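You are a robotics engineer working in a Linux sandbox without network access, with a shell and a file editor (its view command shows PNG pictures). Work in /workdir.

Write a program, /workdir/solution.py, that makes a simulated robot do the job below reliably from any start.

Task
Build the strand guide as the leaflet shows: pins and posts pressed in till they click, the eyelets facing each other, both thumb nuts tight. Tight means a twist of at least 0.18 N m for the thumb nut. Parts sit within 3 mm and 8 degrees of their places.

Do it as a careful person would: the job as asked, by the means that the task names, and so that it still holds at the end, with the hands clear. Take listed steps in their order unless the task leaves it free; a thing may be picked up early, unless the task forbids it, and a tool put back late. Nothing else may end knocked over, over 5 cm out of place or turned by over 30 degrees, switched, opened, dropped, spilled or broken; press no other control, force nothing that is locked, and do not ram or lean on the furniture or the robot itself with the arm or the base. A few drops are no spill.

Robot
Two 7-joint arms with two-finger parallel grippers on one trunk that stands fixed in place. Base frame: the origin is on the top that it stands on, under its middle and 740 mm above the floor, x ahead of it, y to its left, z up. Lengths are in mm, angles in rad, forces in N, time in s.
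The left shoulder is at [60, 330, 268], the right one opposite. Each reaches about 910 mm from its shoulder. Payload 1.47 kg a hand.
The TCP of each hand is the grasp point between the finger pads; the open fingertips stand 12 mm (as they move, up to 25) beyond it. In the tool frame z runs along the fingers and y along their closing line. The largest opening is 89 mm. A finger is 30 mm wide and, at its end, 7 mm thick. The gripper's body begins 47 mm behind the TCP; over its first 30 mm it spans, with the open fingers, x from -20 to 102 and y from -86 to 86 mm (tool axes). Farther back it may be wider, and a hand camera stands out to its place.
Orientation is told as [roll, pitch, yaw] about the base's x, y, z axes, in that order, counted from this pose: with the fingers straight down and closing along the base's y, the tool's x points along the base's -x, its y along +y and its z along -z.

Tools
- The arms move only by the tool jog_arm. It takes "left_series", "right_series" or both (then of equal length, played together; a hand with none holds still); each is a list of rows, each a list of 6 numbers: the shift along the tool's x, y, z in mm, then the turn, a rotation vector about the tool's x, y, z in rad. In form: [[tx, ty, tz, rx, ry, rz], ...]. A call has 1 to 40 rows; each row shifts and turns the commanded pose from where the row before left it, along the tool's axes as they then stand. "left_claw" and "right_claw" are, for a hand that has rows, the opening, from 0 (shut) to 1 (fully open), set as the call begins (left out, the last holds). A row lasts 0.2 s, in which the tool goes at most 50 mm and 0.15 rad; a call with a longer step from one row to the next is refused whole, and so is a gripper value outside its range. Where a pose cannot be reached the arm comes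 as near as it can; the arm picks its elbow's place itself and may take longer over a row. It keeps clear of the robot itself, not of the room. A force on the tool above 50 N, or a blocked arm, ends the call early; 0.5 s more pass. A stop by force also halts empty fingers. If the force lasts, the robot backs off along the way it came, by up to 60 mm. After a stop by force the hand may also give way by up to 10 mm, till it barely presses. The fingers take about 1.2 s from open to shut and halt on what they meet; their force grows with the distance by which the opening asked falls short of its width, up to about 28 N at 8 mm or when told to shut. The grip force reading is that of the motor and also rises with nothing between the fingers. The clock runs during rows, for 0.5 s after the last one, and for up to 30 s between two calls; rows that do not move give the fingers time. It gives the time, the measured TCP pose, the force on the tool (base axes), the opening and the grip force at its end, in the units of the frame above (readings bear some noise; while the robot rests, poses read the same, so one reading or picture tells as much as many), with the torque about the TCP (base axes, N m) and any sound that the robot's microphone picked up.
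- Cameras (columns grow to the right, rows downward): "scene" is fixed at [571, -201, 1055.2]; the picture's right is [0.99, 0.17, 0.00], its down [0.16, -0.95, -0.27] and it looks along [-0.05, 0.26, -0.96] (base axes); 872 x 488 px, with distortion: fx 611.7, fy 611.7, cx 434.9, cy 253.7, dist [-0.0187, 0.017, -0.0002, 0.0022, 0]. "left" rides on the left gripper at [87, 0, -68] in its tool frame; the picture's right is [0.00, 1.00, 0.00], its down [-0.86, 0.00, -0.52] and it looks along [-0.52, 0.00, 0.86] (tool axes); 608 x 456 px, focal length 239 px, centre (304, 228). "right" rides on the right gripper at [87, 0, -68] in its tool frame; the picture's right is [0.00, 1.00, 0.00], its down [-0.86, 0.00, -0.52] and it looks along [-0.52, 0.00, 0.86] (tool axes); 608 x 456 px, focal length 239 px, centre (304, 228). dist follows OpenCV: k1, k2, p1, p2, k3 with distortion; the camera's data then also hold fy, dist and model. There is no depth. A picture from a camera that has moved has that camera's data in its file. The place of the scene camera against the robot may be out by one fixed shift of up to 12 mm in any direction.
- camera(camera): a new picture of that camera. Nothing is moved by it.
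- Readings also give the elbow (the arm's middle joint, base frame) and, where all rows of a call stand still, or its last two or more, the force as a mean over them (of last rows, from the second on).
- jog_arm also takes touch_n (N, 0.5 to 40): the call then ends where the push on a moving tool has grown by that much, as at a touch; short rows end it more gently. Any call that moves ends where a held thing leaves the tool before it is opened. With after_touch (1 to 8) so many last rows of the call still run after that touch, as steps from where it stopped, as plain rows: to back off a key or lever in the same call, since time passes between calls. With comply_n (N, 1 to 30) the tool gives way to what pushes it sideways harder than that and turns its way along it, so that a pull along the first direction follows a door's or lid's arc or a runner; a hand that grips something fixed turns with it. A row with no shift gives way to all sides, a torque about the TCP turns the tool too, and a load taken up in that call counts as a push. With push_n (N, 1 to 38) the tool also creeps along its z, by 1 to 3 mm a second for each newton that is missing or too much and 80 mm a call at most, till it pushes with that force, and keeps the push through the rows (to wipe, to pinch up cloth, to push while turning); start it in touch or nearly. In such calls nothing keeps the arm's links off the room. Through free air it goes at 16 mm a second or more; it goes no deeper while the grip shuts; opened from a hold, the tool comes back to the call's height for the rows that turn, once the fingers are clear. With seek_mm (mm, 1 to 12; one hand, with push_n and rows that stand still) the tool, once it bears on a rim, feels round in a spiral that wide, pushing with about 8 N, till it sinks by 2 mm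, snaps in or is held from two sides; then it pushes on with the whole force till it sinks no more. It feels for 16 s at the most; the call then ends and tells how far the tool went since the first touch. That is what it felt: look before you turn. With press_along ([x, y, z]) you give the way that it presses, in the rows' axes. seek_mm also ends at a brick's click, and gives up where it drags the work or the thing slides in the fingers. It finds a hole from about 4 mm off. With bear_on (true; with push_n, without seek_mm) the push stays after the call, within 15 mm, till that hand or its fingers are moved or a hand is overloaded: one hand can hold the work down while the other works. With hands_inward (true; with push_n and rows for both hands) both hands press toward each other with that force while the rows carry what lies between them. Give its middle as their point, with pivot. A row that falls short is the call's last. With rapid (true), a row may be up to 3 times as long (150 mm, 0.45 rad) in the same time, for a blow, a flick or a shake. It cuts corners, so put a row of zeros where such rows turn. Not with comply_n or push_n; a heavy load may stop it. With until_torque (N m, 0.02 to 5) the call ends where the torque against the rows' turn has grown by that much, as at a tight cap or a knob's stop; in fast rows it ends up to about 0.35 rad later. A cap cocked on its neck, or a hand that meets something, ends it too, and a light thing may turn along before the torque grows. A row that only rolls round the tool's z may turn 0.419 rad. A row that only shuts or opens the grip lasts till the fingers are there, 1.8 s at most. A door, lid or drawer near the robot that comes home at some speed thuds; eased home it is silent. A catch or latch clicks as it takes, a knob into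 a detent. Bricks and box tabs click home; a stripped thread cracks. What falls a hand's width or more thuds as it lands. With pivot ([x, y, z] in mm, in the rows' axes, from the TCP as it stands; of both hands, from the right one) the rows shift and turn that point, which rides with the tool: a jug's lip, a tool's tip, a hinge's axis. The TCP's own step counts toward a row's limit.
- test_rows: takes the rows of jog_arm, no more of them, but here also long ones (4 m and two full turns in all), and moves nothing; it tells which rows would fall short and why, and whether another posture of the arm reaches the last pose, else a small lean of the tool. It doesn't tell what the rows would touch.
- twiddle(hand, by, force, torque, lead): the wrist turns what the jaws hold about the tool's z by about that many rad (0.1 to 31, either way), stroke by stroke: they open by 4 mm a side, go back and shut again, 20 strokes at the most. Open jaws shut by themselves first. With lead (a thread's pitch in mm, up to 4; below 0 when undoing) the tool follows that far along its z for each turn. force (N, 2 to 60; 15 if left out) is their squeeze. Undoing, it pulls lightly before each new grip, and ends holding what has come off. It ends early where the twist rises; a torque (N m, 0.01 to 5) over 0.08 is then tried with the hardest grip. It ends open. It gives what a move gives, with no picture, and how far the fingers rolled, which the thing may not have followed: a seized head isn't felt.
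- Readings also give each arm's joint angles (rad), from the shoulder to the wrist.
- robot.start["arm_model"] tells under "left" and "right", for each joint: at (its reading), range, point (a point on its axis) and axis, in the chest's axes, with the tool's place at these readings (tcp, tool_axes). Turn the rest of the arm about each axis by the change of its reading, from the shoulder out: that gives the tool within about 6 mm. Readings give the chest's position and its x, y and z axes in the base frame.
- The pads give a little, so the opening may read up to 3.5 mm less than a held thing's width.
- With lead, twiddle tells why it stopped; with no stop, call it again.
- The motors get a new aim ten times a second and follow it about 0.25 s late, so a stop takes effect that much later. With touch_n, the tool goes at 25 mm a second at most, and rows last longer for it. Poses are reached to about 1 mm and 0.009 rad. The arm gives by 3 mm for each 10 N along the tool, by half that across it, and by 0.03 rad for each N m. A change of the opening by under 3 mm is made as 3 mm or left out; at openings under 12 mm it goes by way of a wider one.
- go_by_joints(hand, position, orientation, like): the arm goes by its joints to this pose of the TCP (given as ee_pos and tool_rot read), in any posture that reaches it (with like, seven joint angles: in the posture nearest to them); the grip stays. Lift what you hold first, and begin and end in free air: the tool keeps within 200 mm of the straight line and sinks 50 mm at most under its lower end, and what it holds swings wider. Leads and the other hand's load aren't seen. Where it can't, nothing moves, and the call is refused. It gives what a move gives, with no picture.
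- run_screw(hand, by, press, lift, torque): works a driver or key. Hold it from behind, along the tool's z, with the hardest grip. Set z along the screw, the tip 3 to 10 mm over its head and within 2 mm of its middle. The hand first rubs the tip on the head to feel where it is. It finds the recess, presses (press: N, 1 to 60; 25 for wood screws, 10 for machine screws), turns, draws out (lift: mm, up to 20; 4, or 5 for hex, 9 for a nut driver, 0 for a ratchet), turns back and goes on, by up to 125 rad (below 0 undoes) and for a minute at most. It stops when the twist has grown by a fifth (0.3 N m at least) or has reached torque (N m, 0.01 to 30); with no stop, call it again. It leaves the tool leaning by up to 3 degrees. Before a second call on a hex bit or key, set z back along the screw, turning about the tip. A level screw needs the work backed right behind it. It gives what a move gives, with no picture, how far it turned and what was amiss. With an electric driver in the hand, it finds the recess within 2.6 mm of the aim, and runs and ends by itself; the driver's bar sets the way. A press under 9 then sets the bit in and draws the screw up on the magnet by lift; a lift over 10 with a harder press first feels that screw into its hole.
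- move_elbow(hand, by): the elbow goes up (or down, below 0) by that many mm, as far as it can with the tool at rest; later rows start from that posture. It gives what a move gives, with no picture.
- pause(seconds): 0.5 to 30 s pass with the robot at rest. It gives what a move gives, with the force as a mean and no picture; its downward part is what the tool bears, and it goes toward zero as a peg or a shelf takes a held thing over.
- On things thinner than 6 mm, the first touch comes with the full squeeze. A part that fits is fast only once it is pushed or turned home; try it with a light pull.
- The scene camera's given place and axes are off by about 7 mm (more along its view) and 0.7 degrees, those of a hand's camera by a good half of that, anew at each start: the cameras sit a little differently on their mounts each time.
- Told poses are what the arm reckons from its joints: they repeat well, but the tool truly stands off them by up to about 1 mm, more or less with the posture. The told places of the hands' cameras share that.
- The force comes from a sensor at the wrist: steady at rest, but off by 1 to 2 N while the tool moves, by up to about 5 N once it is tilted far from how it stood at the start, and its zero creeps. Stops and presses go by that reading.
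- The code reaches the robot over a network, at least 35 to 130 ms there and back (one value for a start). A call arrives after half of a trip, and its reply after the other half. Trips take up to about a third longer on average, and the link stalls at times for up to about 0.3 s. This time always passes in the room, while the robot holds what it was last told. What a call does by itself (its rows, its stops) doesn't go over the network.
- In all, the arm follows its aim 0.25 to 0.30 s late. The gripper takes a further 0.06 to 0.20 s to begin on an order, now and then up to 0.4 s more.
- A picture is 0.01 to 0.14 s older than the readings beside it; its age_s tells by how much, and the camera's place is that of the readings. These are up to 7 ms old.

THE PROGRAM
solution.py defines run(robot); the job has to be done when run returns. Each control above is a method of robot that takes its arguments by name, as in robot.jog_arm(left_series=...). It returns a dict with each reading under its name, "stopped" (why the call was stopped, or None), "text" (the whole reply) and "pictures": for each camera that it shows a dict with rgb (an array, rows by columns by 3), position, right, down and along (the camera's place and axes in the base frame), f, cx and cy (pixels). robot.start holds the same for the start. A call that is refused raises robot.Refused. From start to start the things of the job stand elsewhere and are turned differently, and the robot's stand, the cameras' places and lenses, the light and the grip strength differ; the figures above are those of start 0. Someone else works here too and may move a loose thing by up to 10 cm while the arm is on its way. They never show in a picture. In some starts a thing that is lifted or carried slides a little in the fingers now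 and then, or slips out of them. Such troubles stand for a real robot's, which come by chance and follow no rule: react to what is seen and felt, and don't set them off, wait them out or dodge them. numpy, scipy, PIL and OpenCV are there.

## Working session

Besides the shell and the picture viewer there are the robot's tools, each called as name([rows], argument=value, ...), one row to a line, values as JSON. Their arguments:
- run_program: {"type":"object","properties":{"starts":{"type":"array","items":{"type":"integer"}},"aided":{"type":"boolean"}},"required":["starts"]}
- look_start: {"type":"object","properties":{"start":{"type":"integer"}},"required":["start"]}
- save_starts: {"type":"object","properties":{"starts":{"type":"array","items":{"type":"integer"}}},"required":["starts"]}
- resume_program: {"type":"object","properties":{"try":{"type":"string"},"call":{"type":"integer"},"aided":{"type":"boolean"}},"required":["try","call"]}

Start 0 reads:
time_s: 0.0
left_ee_pos: [382.2, 260.4, 342.5]
left_tool_rot: [0.0, 0.0, -0.002]
left_ft_force: [0.0, 0.0, 0.1]
left_torque: [0.0, -0.01, 0.0]
left_gripper_width: 88.8
left_finger_force: 0.1
left_joint angles: [0.724, -0.553, -0.375, 2.18, -0.194, 1.484, -2.724]
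left_elbow: [-11.1, 419.1, 542.9]
right_ee_pos: [549.8, -329.8, 216.2]
right_tool_rot: [0.0, -0.002, 0.0]
right_ft_force: [-0.1, -0.1, -0.1]
right_torque: [0.01, -0.01, 0.0]
right_gripper_width: 88.8
right_finger_force: 0.0
right_joint angles: [-1.834, -0.447, 1.663, 1.962, 0.485, 1.18, 2.784]
right_elbow: [145.0, -216.8, 529.9]
chest position: [-0.0, 0.2, 268.0]
chest axes: [[1.0, 0.0, 0.0], [0.0, 1.0, 0.0], [0.0, 0.0, 1.0]]
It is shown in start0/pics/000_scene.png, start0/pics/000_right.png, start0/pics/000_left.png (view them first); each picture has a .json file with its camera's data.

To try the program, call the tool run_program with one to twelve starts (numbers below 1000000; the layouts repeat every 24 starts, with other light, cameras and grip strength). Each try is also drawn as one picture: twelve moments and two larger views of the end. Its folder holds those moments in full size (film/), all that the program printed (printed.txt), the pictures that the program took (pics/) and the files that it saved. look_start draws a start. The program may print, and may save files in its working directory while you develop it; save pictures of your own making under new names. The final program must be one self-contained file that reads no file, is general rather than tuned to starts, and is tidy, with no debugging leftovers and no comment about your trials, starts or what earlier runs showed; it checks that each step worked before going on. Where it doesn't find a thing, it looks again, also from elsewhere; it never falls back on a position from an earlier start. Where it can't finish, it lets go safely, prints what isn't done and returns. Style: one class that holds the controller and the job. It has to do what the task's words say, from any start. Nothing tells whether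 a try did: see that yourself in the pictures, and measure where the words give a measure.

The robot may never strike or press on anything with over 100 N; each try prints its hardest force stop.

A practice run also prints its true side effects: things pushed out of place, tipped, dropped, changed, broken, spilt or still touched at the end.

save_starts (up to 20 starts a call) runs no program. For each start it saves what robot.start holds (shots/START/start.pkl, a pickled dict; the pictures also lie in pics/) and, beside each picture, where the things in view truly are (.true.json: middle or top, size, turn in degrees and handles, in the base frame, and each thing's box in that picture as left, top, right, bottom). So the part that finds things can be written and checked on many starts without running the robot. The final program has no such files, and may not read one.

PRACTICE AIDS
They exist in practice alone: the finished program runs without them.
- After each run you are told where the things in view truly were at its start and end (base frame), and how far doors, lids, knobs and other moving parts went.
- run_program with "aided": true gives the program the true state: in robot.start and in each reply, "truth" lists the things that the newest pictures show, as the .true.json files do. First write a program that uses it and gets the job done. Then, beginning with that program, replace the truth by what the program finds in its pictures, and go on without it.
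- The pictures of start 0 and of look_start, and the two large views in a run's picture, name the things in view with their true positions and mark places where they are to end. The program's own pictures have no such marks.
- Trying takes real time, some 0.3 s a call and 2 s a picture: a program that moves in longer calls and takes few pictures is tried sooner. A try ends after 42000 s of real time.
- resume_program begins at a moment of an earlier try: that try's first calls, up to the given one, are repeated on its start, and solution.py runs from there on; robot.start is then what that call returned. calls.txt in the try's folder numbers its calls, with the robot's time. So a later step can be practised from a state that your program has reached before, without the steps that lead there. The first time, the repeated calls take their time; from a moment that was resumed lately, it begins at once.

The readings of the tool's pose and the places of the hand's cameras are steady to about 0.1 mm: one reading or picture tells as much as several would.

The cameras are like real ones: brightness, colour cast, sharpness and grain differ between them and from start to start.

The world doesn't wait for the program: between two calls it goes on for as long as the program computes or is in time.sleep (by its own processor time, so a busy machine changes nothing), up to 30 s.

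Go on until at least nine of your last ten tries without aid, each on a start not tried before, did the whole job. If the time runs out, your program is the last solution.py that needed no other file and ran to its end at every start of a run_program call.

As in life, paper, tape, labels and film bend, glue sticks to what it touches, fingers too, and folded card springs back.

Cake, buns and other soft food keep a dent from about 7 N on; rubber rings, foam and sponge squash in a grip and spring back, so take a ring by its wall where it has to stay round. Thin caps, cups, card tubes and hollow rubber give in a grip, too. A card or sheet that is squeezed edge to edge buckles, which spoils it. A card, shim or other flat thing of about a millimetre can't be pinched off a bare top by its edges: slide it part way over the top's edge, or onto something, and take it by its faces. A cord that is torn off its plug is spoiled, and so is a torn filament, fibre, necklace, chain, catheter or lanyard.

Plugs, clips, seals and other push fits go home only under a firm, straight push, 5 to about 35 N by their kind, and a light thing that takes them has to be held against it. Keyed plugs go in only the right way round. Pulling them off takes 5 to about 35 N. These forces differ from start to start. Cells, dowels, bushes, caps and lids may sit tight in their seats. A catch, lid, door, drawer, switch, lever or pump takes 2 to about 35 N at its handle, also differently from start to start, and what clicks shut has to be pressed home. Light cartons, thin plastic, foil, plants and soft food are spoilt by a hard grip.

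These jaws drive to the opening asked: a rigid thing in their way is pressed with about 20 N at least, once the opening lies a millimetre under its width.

```bash
cd /workdir; ls -laR . | head -50; cat start0/pics/*.json; nproc; free -g; python3 -V
```

```text
.:
total 16
drwxr-xr-x  4 agent agent 4096 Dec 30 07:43 .
drwxr-xr-x 22 root  root  4096 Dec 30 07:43 ..
drwxr-xr-x  2 agent agent 4096 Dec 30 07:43 pics
drwxr-xr-x  3 agent agent 4096 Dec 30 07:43 start0

./pics:
total 8
drwxr-xr-x 2 agent agent 4096 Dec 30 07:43 .
drwxr-xr-x 4 agent agent 4096 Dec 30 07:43 ..

./start0:
total 12
drwxr-xr-x 3 agent agent 4096 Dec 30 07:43 .
drwxr-xr-x 4 agent agent 4096 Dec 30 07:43 ..
drwxr-xr-x 2 agent agent 4096 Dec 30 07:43 pics

./start0/pics:
total 1288
drwxr-xr-x 2 agent agent   4096 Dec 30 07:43 .
drwxr-xr-x 3 agent agent   4096 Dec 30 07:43 ..
-rw-r--r-- 1 agent agent    192 Jan  1  1970 000_left.json
-rw-r--r-- 1 agent agent 353725 Jan  1  1970 000_left.png
-rw-r--r-- 1 agent agent    191 Jan  1  1970 000_right.json
-rw-r--r-- 1 agent agent 341792 Jan  1  1970 000_right.png
-rw-r--r-- 1 agent agent    274 Jan  1  1970 000_scene.json
-rw-r--r-- 1 agent agent 596970 Jan  1  1970 000_scene.png
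{"position": [296.2, 260.4, 410.8], "right": [0.0007, 1.0, -0.0004], "down": [0.856, -0.0004, 0.5171], "along": [0.5171, -0.0007, -0.856], "f": 239.0, "cx": 304.0, "cy": 228.0, "age_s": 0.036}{"position": [463.1, -330.2, 283.1], "right": [-0.0004, 1.0, 0.0007], "down": [0.8557, -0.0, 0.5174], "along": [0.5174, 0.0008, -0.8557], "f": 239.0, "cx": 304.0, "cy": 228.0, "age_s": 0.053}{"position": [571.0, -201.0, 1055.2], "right": [0.9852, 0.1712, 0.0], "down": [0.1649, -0.9489, -0.2689], "along": [-0.0461, 0.2649, -0.9632], "f": 611.7, "cx": 434.9, "cy": 253.7, "fy": 611.7, "dist": [-0.0187, 0.017, -0.0002, 0.0022, 0], "model": "radial", "age_s": 0.102}2
               total        used        free      shared  buff/cache   available
Mem:               3           0           3           0           0           3
Swap:              0           0           0
Python 3.13.15
```

View /workdir/start0/pics/000_scene.png

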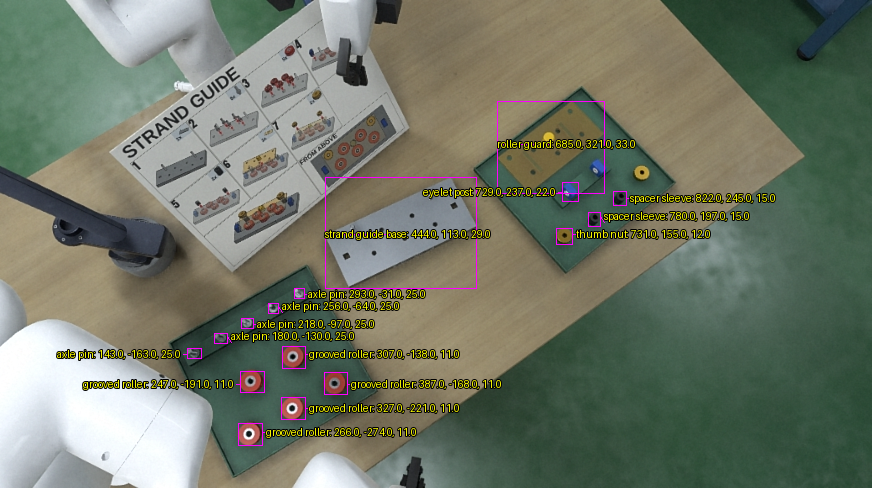

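View /workdir/start0/pics/000_right.png

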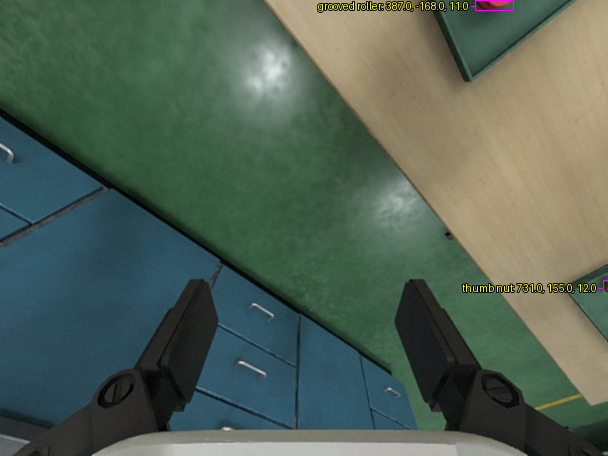

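View /workdir/start0/pics/000_left.png

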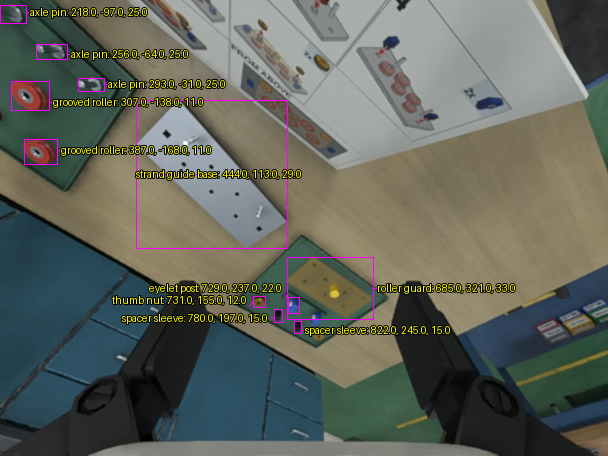

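save_starts(starts=[0,1,2,3,4,5,6,7,8,9,10,11])

```text
shots/0: start.pkl, pics/000_scene.true.json, pics/000_right.true.json, pics/000_left.true.json
shots/1: start.pkl, pics/000_scene.true.json, pics/000_right.true.json, pics/000_left.true.json
shots/2: start.pkl, pics/000_scene.true.json, pics/000_right.true.json, pics/000_left.true.json
shots/3: start.pkl, pics/000_scene.true.json, pics/000_right.true.json, pics/000_left.true.json
shots/4: start.pkl, pics/000_scene.true.json, pics/000_right.true.json, pics/000_left.true.json
shots/5: start.pkl, pics/000_scene.true.json, pics/000_right.true.json, pics/000_left.true.json
shots/6: start.pkl, pics/000_scene.true.json, pics/000_right.true.json, pics/000_left.true.json
shots/7: start.pkl, pics/000_scene.true.json, pics/000_right.true.json, pics/000_left.true.json
shots/8: start.pkl, pics/000_scene.true.json, pics/000_right.true.json, pics/000_left.true.json
shots/9: start.pkl, pics/000_scene.true.json, pics/000_right.true.json, pics/000_left.true.json
shots/10: start.pkl, pics/000_scene.true.json, pics/000_right.true.json, pics/000_left.true.json
shots/11: start.pkl, pics/000_scene.true.json, pics/000_right.true.json, pics/000_left.true.json
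```

look_start(start=1)

```text
time_s: 0.0
left_ee_pos: [374.0, 272.3, 326.4]
left_tool_rot: [0.003, 0.0, -0.001]
left_ft_force: [-0.1, 0.0, -0.1]
left_torque: [0.0, -0.02, 0.0]
left_gripper_width: 88.8
left_finger_force: 0.0
left_joint angles: [0.745, -0.609, -0.41, 2.253, -0.234, 1.461, -2.714]
left_elbow: [-20.1, 432.0, 535.9]
right_ee_pos: [665.3, -330.1, 216.4]
right_tool_rot: [0.0, 0.0, 0.0]
right_ft_force: [-0.1, 0.1, -0.2]
right_torque: [-0.01, -0.01, -0.01]
right_gripper_width: 88.8
right_finger_force: 0.2
right_joint angles: [-0.667, 0.675, 0.962, 1.414, -0.555, 1.337, -2.824]
right_elbow: [249.0, -424.0, 478.0]
chest position: [0.1, 0.0, 268.0]
chest axes: [[1.0, 0.0, 0.0], [0.0, 1.0, 0.0], [0.0, 0.0, 1.0]]
pictures: runs/002_start1/pics/000_scene.png, runs/002_start1/pics/000_right.png, runs/002_start1/pics/000_left.png
```

save_starts(starts=[12,13,14,15,16,17,18,19,20,21,22,23,24,25,26,27])

```text
shots/12: start.pkl, pics/000_scene.true.json, pics/000_right.true.json, pics/000_left.true.json
shots/13: start.pkl, pics/000_scene.true.json, pics/000_right.true.json, pics/000_left.true.json
shots/14: start.pkl, pics/000_scene.true.json, pics/000_right.true.json, pics/000_left.true.json
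shots/15: start.pkl, pics/000_scene.true.json, pics/000_right.true.json, pics/000_left.true.json
shots/16: start.pkl, pics/000_scene.true.json, pics/000_right.true.json, pics/000_left.true.json
shots/17: start.pkl, pics/000_scene.true.json, pics/000_right.true.json, pics/000_left.true.json
shots/18: start.pkl, pics/000_scene.true.json, pics/000_right.true.json, pics/000_left.true.json
shots/19: start.pkl, pics/000_scene.true.json, pics/000_right.true.json, pics/000_left.true.json
shots/20: start.pkl, pics/000_scene.true.json, pics/000_right.true.json, pics/000_left.true.json
shots/21: start.pkl, pics/000_scene.true.json, pics/000_right.true.json, pics/000_left.true.json
shots/22: start.pkl, pics/000_scene.true.json, pics/000_right.true.json, pics/000_left.true.json
shots/23: start.pkl, pics/000_scene.true.json, pics/000_right.true.json, pics/000_left.true.json
shots/24: start.pkl, pics/000_scene.true.json, pics/000_right.true.json, pics/000_left.true.json
shots/25: start.pkl, pics/000_scene.true.json, pics/000_right.true.json, pics/000_left.true.json
shots/26: start.pkl, pics/000_scene.true.json, pics/000_right.true.json, pics/000_left.true.json
shots/27: start.pkl, pics/000_scene.true.json, pics/000_right.true.json, pics/000_left.true.json
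```

```bash
cd /workdir; ls shots/0 shots/0/pics; cat shots/0/pics/000_scene.true.json; python3 -c "
import pickle
d=pickle.load(open('shots/0/start.pkl','rb'))
for k,v in d.items():
    if k=='pictures':
        for c,p in v.items(): print(c,{a:(b if a!='rgb' else b.shape) for a,b in p.items()})
    else: print(k,repr(v))
"; pip list 2>/dev/null
```

```text
shots/0:
pics
start.pkl

shots/0/pics:
000_left.json
000_left.png
000_left.true.json
000_right.json
000_right.png
000_right.true.json
000_scene.json
000_scene.png
000_scene.true.json
{"time_s": 0.0, "things": [{"name": "strand guide base", "centre": [444.0, 113.0, 29.0], "size": [250.0, 104.0, 58.0], "yaw": 36.0, "tilt": 0, "foot_top_z": [0.0, 58.0], "box": [325, 177, 476, 288]}, {"name": "grooved roller", "centre": [266.0, -274.0, 11.0], "size": [36.0, 36.0, 14.0], "yaw": 41.0, "tilt": 0, "foot_top_z": [4.0, 18.0], "box": [238, 423, 262, 445]}, {"name": "grooved roller", "centre": [327.0, -221.0, 11.0], "size": [36.0, 36.0, 14.0], "yaw": 41.0, "tilt": 0, "foot_top_z": [4.0, 18.0], "box": [281, 397, 305, 419]}, {"name": "grooved roller", "centre": [387.0, -168.0, 11.0], "size": [36.0, 36.0, 14.0], "yaw": 41.0, "tilt": 0, "foot_top_z": [4.0, 18.0], "box": [324, 372, 347, 394]}, {"name": "grooved roller", "centre": [247.0, -191.0, 11.0], "size": [36.0, 36.0, 14.0], "yaw": 41.0, "tilt": 0, "foot_top_z": [4.0, 18.0], "box": [240, 371, 264, 392]}, {"name": "grooved roller", "centre": [307.0, -138.0, 11.0], "size": [36.0, 36.0, 14.0], "yaw": 41.0, "tilt": 0, "foot_top_z": [4.0, 18.0], "box": [282, 346, 305, 368]}, {"name": "spacer sleeve", "centre": [780.0, 197.0, 15.0], "size": [18.0, 18.0, 22.0], "yaw": 49.0, "tilt": 0, "foot_top_z": [4.0, 26.0], "box": [588, 212, 600, 226]}, {"name": "spacer sleeve", "centre": [822.0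, 245.0, 15.0], "size": [18.0, 18.0, 22.0], "yaw": 49.0, "tilt": 0, "foot_top_z": [4.0, 26.0], "box": [613, 191, 626, 205]}, {"name": "roller guard", "centre": [685.0, 321.0, 33.0], "size": [184.0, 88.0, 25.0], "yaw": 49.0, "tilt": 0, "foot_top_z": [20.0, 45.0], "box": [497, 101, 604, 193]}, {"name": "axle pin", "centre": [143.0, -163.0, 25.0], "size": [16.0, 16.0, 40.0], "yaw": 41.0, "tilt": 0, "foot_top_z": [5.0, 45.0], "box": [187, 348, 201, 358]}, {"name": "axle pin", "centre": [180.0, -130.0, 25.0], "size": [16.0, 16.0, 40.0], "yaw": 41.0, "tilt": 0, "foot_top_z": [5.0, 45.0], "box": [214, 333, 227, 343]}, {"name": "axle pin", "centre": [218.0, -97.0, 25.0], "size": [16.0, 16.0, 40.0], "yaw": 41.0, "tilt": 0, "foot_top_z": [5.0, 45.0], "box": [241, 318, 253, 328]}, {"name": "axle pin", "centre": [256.0, -64.0, 25.0], "size": [16.0, 16.0, 40.0], "yaw": 41.0, "tilt": 0, "foot_top_z": [5.0, 45.0], "box": [268, 303, 278, 313]}, {"name": "axle pin", "centre": [293.0, -31.0, 25.0], "size": [16.0, 16.0, 40.0], "yaw": 41.0, "tilt": 0, "foot_top_z": [5.0, 45.0], "box": [294, 288, 304, 298]}, {"name": "eyelet post", "centre": [729.0, 237.0, 22.0], "size": [14.0, 26.0, 34.0], "yaw": 49.0, "tilt": 0, "foot_top_z": [5.0, 39.0], "box": [562, 182, 578, 201]}, {"name": "thumb nut", "centre": [731.0, 155.0, 12.0], "size": [27.0, 27.0, 16.0], "yaw": 49.0, "tilt": 0, "foot_top_z": [4.0, 20.0], "box": [556, 228, 572, 244]}]}stopped None
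text 'time_s: 0.0\nleft_ee_pos: [382.2, 260.4, 342.5]\nleft_tool_rot: [0.0, 0.0, -0.002]\nleft_ft_force: [0.0, 0.0, 0.1]\nleft_torque: [0.0, -0.01, 0.0]\nleft_gripper_width: 88.8\nleft_finger_force: 0.1\nleft_joint angles: [0.724, -0.553, -0.375, 2.18, -0.194, 1.484, -2.724]\nleft_elbow: [-11.1, 419.1, 542.9]\nright_ee_pos: [549.8, -329.8, 216.2]\nright_tool_rot: [0.0, -0.002, 0.0]\nright_ft_force: [-0.1, -0.1, -0.1]\nright_torque: [0.01, -0.01, 0.0]\nright_gripper_width: 88.8\nright_finger_force: 0.0\nright_joint angles: [-1.834, -0.447, 1.663, 1.962, 0.485, 1.18, 2.784]\nright_elbow: [145.0, -216.8, 529.9]\nchest position: [-0.0, 0.2, 268.0]\nchest axes: [[1.0, 0.0, 0.0], [0.0, 1.0, 0.0], [0.0, 0.0, 1.0]]'
time_s 0.0
left_ee_pos [382.2, 260.4, 342.5]
left_tool_rot [0.0, 0.0, -0.002]
left_ft_force [0.0, 0.0, 0.1]
left_torque [0.0, -0.01, 0.0]
left_gripper_width 88.8
left_finger_force 0.1
left_joint angles [0.724, -0.553, -0.375, 2.18, -0.194, 1.484, -2.724]
left_elbow [-11.1, 419.1, 542.9]
right_ee_pos [549.8, -329.8, 216.2]
right_tool_rot [0.0, -0.002, 0.0]
right_ft_force [-0.1, -0.1, -0.1]
right_torque [0.01, -0.01, 0.0]
right_gripper_width 88.8
right_finger_force 0.0
right_joint angles [-1.834, -0.447, 1.663, 1.962, 0.485, 1.18, 2.784]
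right_elbow [145.0, -216.8, 529.9]
chest position [-0.0, 0.2, 268.0]
chest axes [[1.0, 0.0, 0.0], [0.0, 1.0, 0.0], [0.0, 0.0, 1.0]]
scene {'position': array([ 571. , -201. , 1055.2]), 'right': array([0.9852, 0.1712, 0.    ]), 'down': array([ 0.1649, -0.9489, -0.2689]), 'along': array([-0.0461,  0.2649, -0.9632]), 'f': 611.7, 'cx': 434.9, 'cy': 253.7, 'fy': 611.7, 'dist': array([-0.0187,  0.017 , -0.0002,  0.0022,  0.    ]), 'model': 'radial', 'age_s': 0.102, 'rgb': (488, 872, 3)}
right {'position': array([ 463.1, -330.2,  283.1]), 'right': array([-4.e-04,  1.e+00,  7.e-04]), 'down': array([ 0.8557, -0.    ,  0.5174]), 'along': array([ 5.174e-01,  8.000e-04, -8.557e-01]), 'f': 239.0, 'cx': 304.0, 'cy': 228.0, 'age_s': 0.053, 'rgb': (456, 608, 3)}
left {'position': array([296.2, 260.4, 410.8]), 'right': array([ 7.e-04,  1.e+00, -4.e-04]), 'down': array([ 8.560e-01, -4.000e-04,  5.171e-01]), 'along': array([ 5.171e-01, -7.000e-04, -8.560e-01]), 'f': 239.0, 'cx': 304.0, 'cy': 228.0, 'age_s': 0.036, 'rgb': (456, 608, 3)}
arm_model {'left': {'at': [0.72431, -0.55275, -0.37559, 2.17939, -0.1946, 1.4844, -2.72498], 'range': [[-3.05433, 3.05433], [-2.02458, 2.05949], [-3.05433, 3.05433], [-0.05236, 3.15905], [-3.05433, 3.05433], [-1.65806, 3.10669], [-3.05433, 3.05433]], 'point': [[60.0, 330.0, 0.0], [60.0, 330.0, 0.0], [-55.2, 431.9, 249.4], [-11.3, 418.8, 275.0], [312.6, 291.5, 321.4], [312.6, 291.5, 321.4], [382.1, 260.7, 224.4]], 'axis': [[0.0, 0.0, -1.0], [0.6627, 0.7489, 0.0], [0.3932, -0.3479, -0.8511], [0.3827, 0.9036, -0.1926], [-0.9107, 0.404, 0.0858], [0.4055, 0.9141, 0.0], [-0.0005, 0.0002, 1.0]], 'slides': [False, False, False, False, False, False, False], 'tcp': [382.2, 260.6, 74.6], 'tool_axes': [[-1.0, 0.001, -0.0005], [0.001, 1.0, -0.0002], [0.0005, -0.0002, -1.0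]]}, 'right': {'at': [-1.83364, -0.4468, 1.66347, 1.96227, 0.4852, 1.17914, 2.78328], 'range': [[-3.05433, 3.05433], [-2.02458, 2.05949], [-3.05433, 3.05433], [-0.05236, 3.15905], [-3.05433, 3.05433], [-1.65806, 3.10669], [-3.05433, 3.05433]], 'point': [[60.0, -330.0, 0.0], [60.0, -330.0, 0.0], [92.9, -207.7, 264.3], [144.5, -217.1, 262.2], [478.2, -303.4, 195.1], [478.2, -303.4, 195.1], [549.5, -329.9, 98.1]], 'axis': [[0.0, 0.0, 1.0], [0.9657, -0.2598, 0.0], [0.1122, 0.4172, 0.9018], [0.1439, 0.8912, -0.4302], [0.866, -0.3238, -0.3811], [0.3506, 0.9365, 0.0011], [0.0011, 0.0008, -1.0]], 'slides': [False, False, False, False, False, False, False], 'tcp': [549.7, -329.8, -51.7], 'tool_axes': [[-1.0, 0.0, -0.0011], [0.0, 1.0, 0.0008], [0.0011, 0.0008, -1.0]]}}
```

View /workdir/runs/002_start1/pics/000_scene.png

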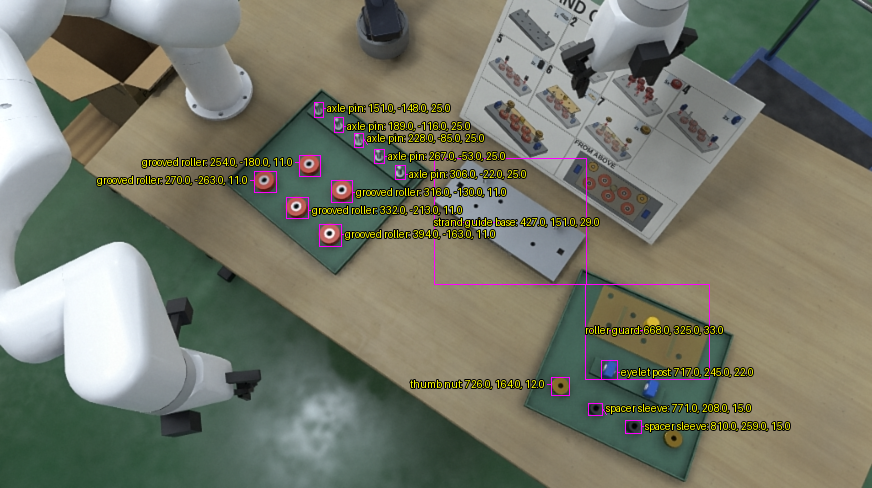

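```bash
cd /workdir; mkdir -p tmp; cat > tools.py <<'EOF'
import pickle, json, numpy as np, cv2
from PIL import Image
def load(s): return pickle.load(open(f'/workdir/shots/{s}/start.pkl','rb'))
def truth(s):
    out={}
    for c in ['scene','left','right']:
        for t in json.load(open(f'/workdir/shots/{s}/pics/000_{c}.true.json'))['things']:
            out[(t['name'],tuple(t['centre']))]=t
    return list(out.values())
EOF
python3 -c "
from tools import *
for k in range(2):
    ims=[load(s)['pictures']['scene']['rgb'] for s in range(k*12,k*12+12)]
    print([i.shape for i in ims])
    ims=[cv2.resize(i,(654,366),interpolation=cv2.INTER_AREA) for i in ims]
    Image.fromarray(np.vstack([np.hstack(ims[r*3:r*3+3]) for r in range(4)])).save(f'tmp/m{k}.png')
for s in range(28):
    d=load(s); T=truth(s)
    print(s,d['left_ee_pos'],d['right_ee_pos'],d['scene']['position'],d['scene']['f'])
    for n in ['strand guide base','roller guard','axle pin','eyelet post','thumb nut','grooved roller','spacer sleeve']:
        L=[t for t in T if t['name']==n]
        print('    ',n,len(L),L[0]['size'] if L else '',[(t['centre'],t['yaw']) for t in L[:2]])
    print('    ',set(t['name'] for t in T)-set(['strand guide base','roller guard','axle pin','eyelet post','thumb nut','grooved roller','spacer sleeve']))
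"
```

```text
[(488, 872, 3), (488, 872, 3), (488, 872, 3), (488, 872, 3), (488, 872, 3), (488, 872, 3), (488, 872, 3), (488, 872, 3), (488, 872, 3), (488, 872, 3), (488, 872, 3), (488, 872, 3)]
[(488, 872, 3), (488, 872, 3), (488, 872, 3), (488, 872, 3), (488, 872, 3), (488, 872, 3), (488, 872, 3), (488, 872, 3), (488, 872, 3), (488, 872, 3), (488, 872, 3), (488, 872, 3)]Traceback (most recent call last):
  File "<string>", line 10, in <module>
    print(s,d['left_ee_pos'],d['right_ee_pos'],d['scene']['position'],d['scene']['f'])
                                               ~^^^^^^^^^
KeyError: 'scene'
```

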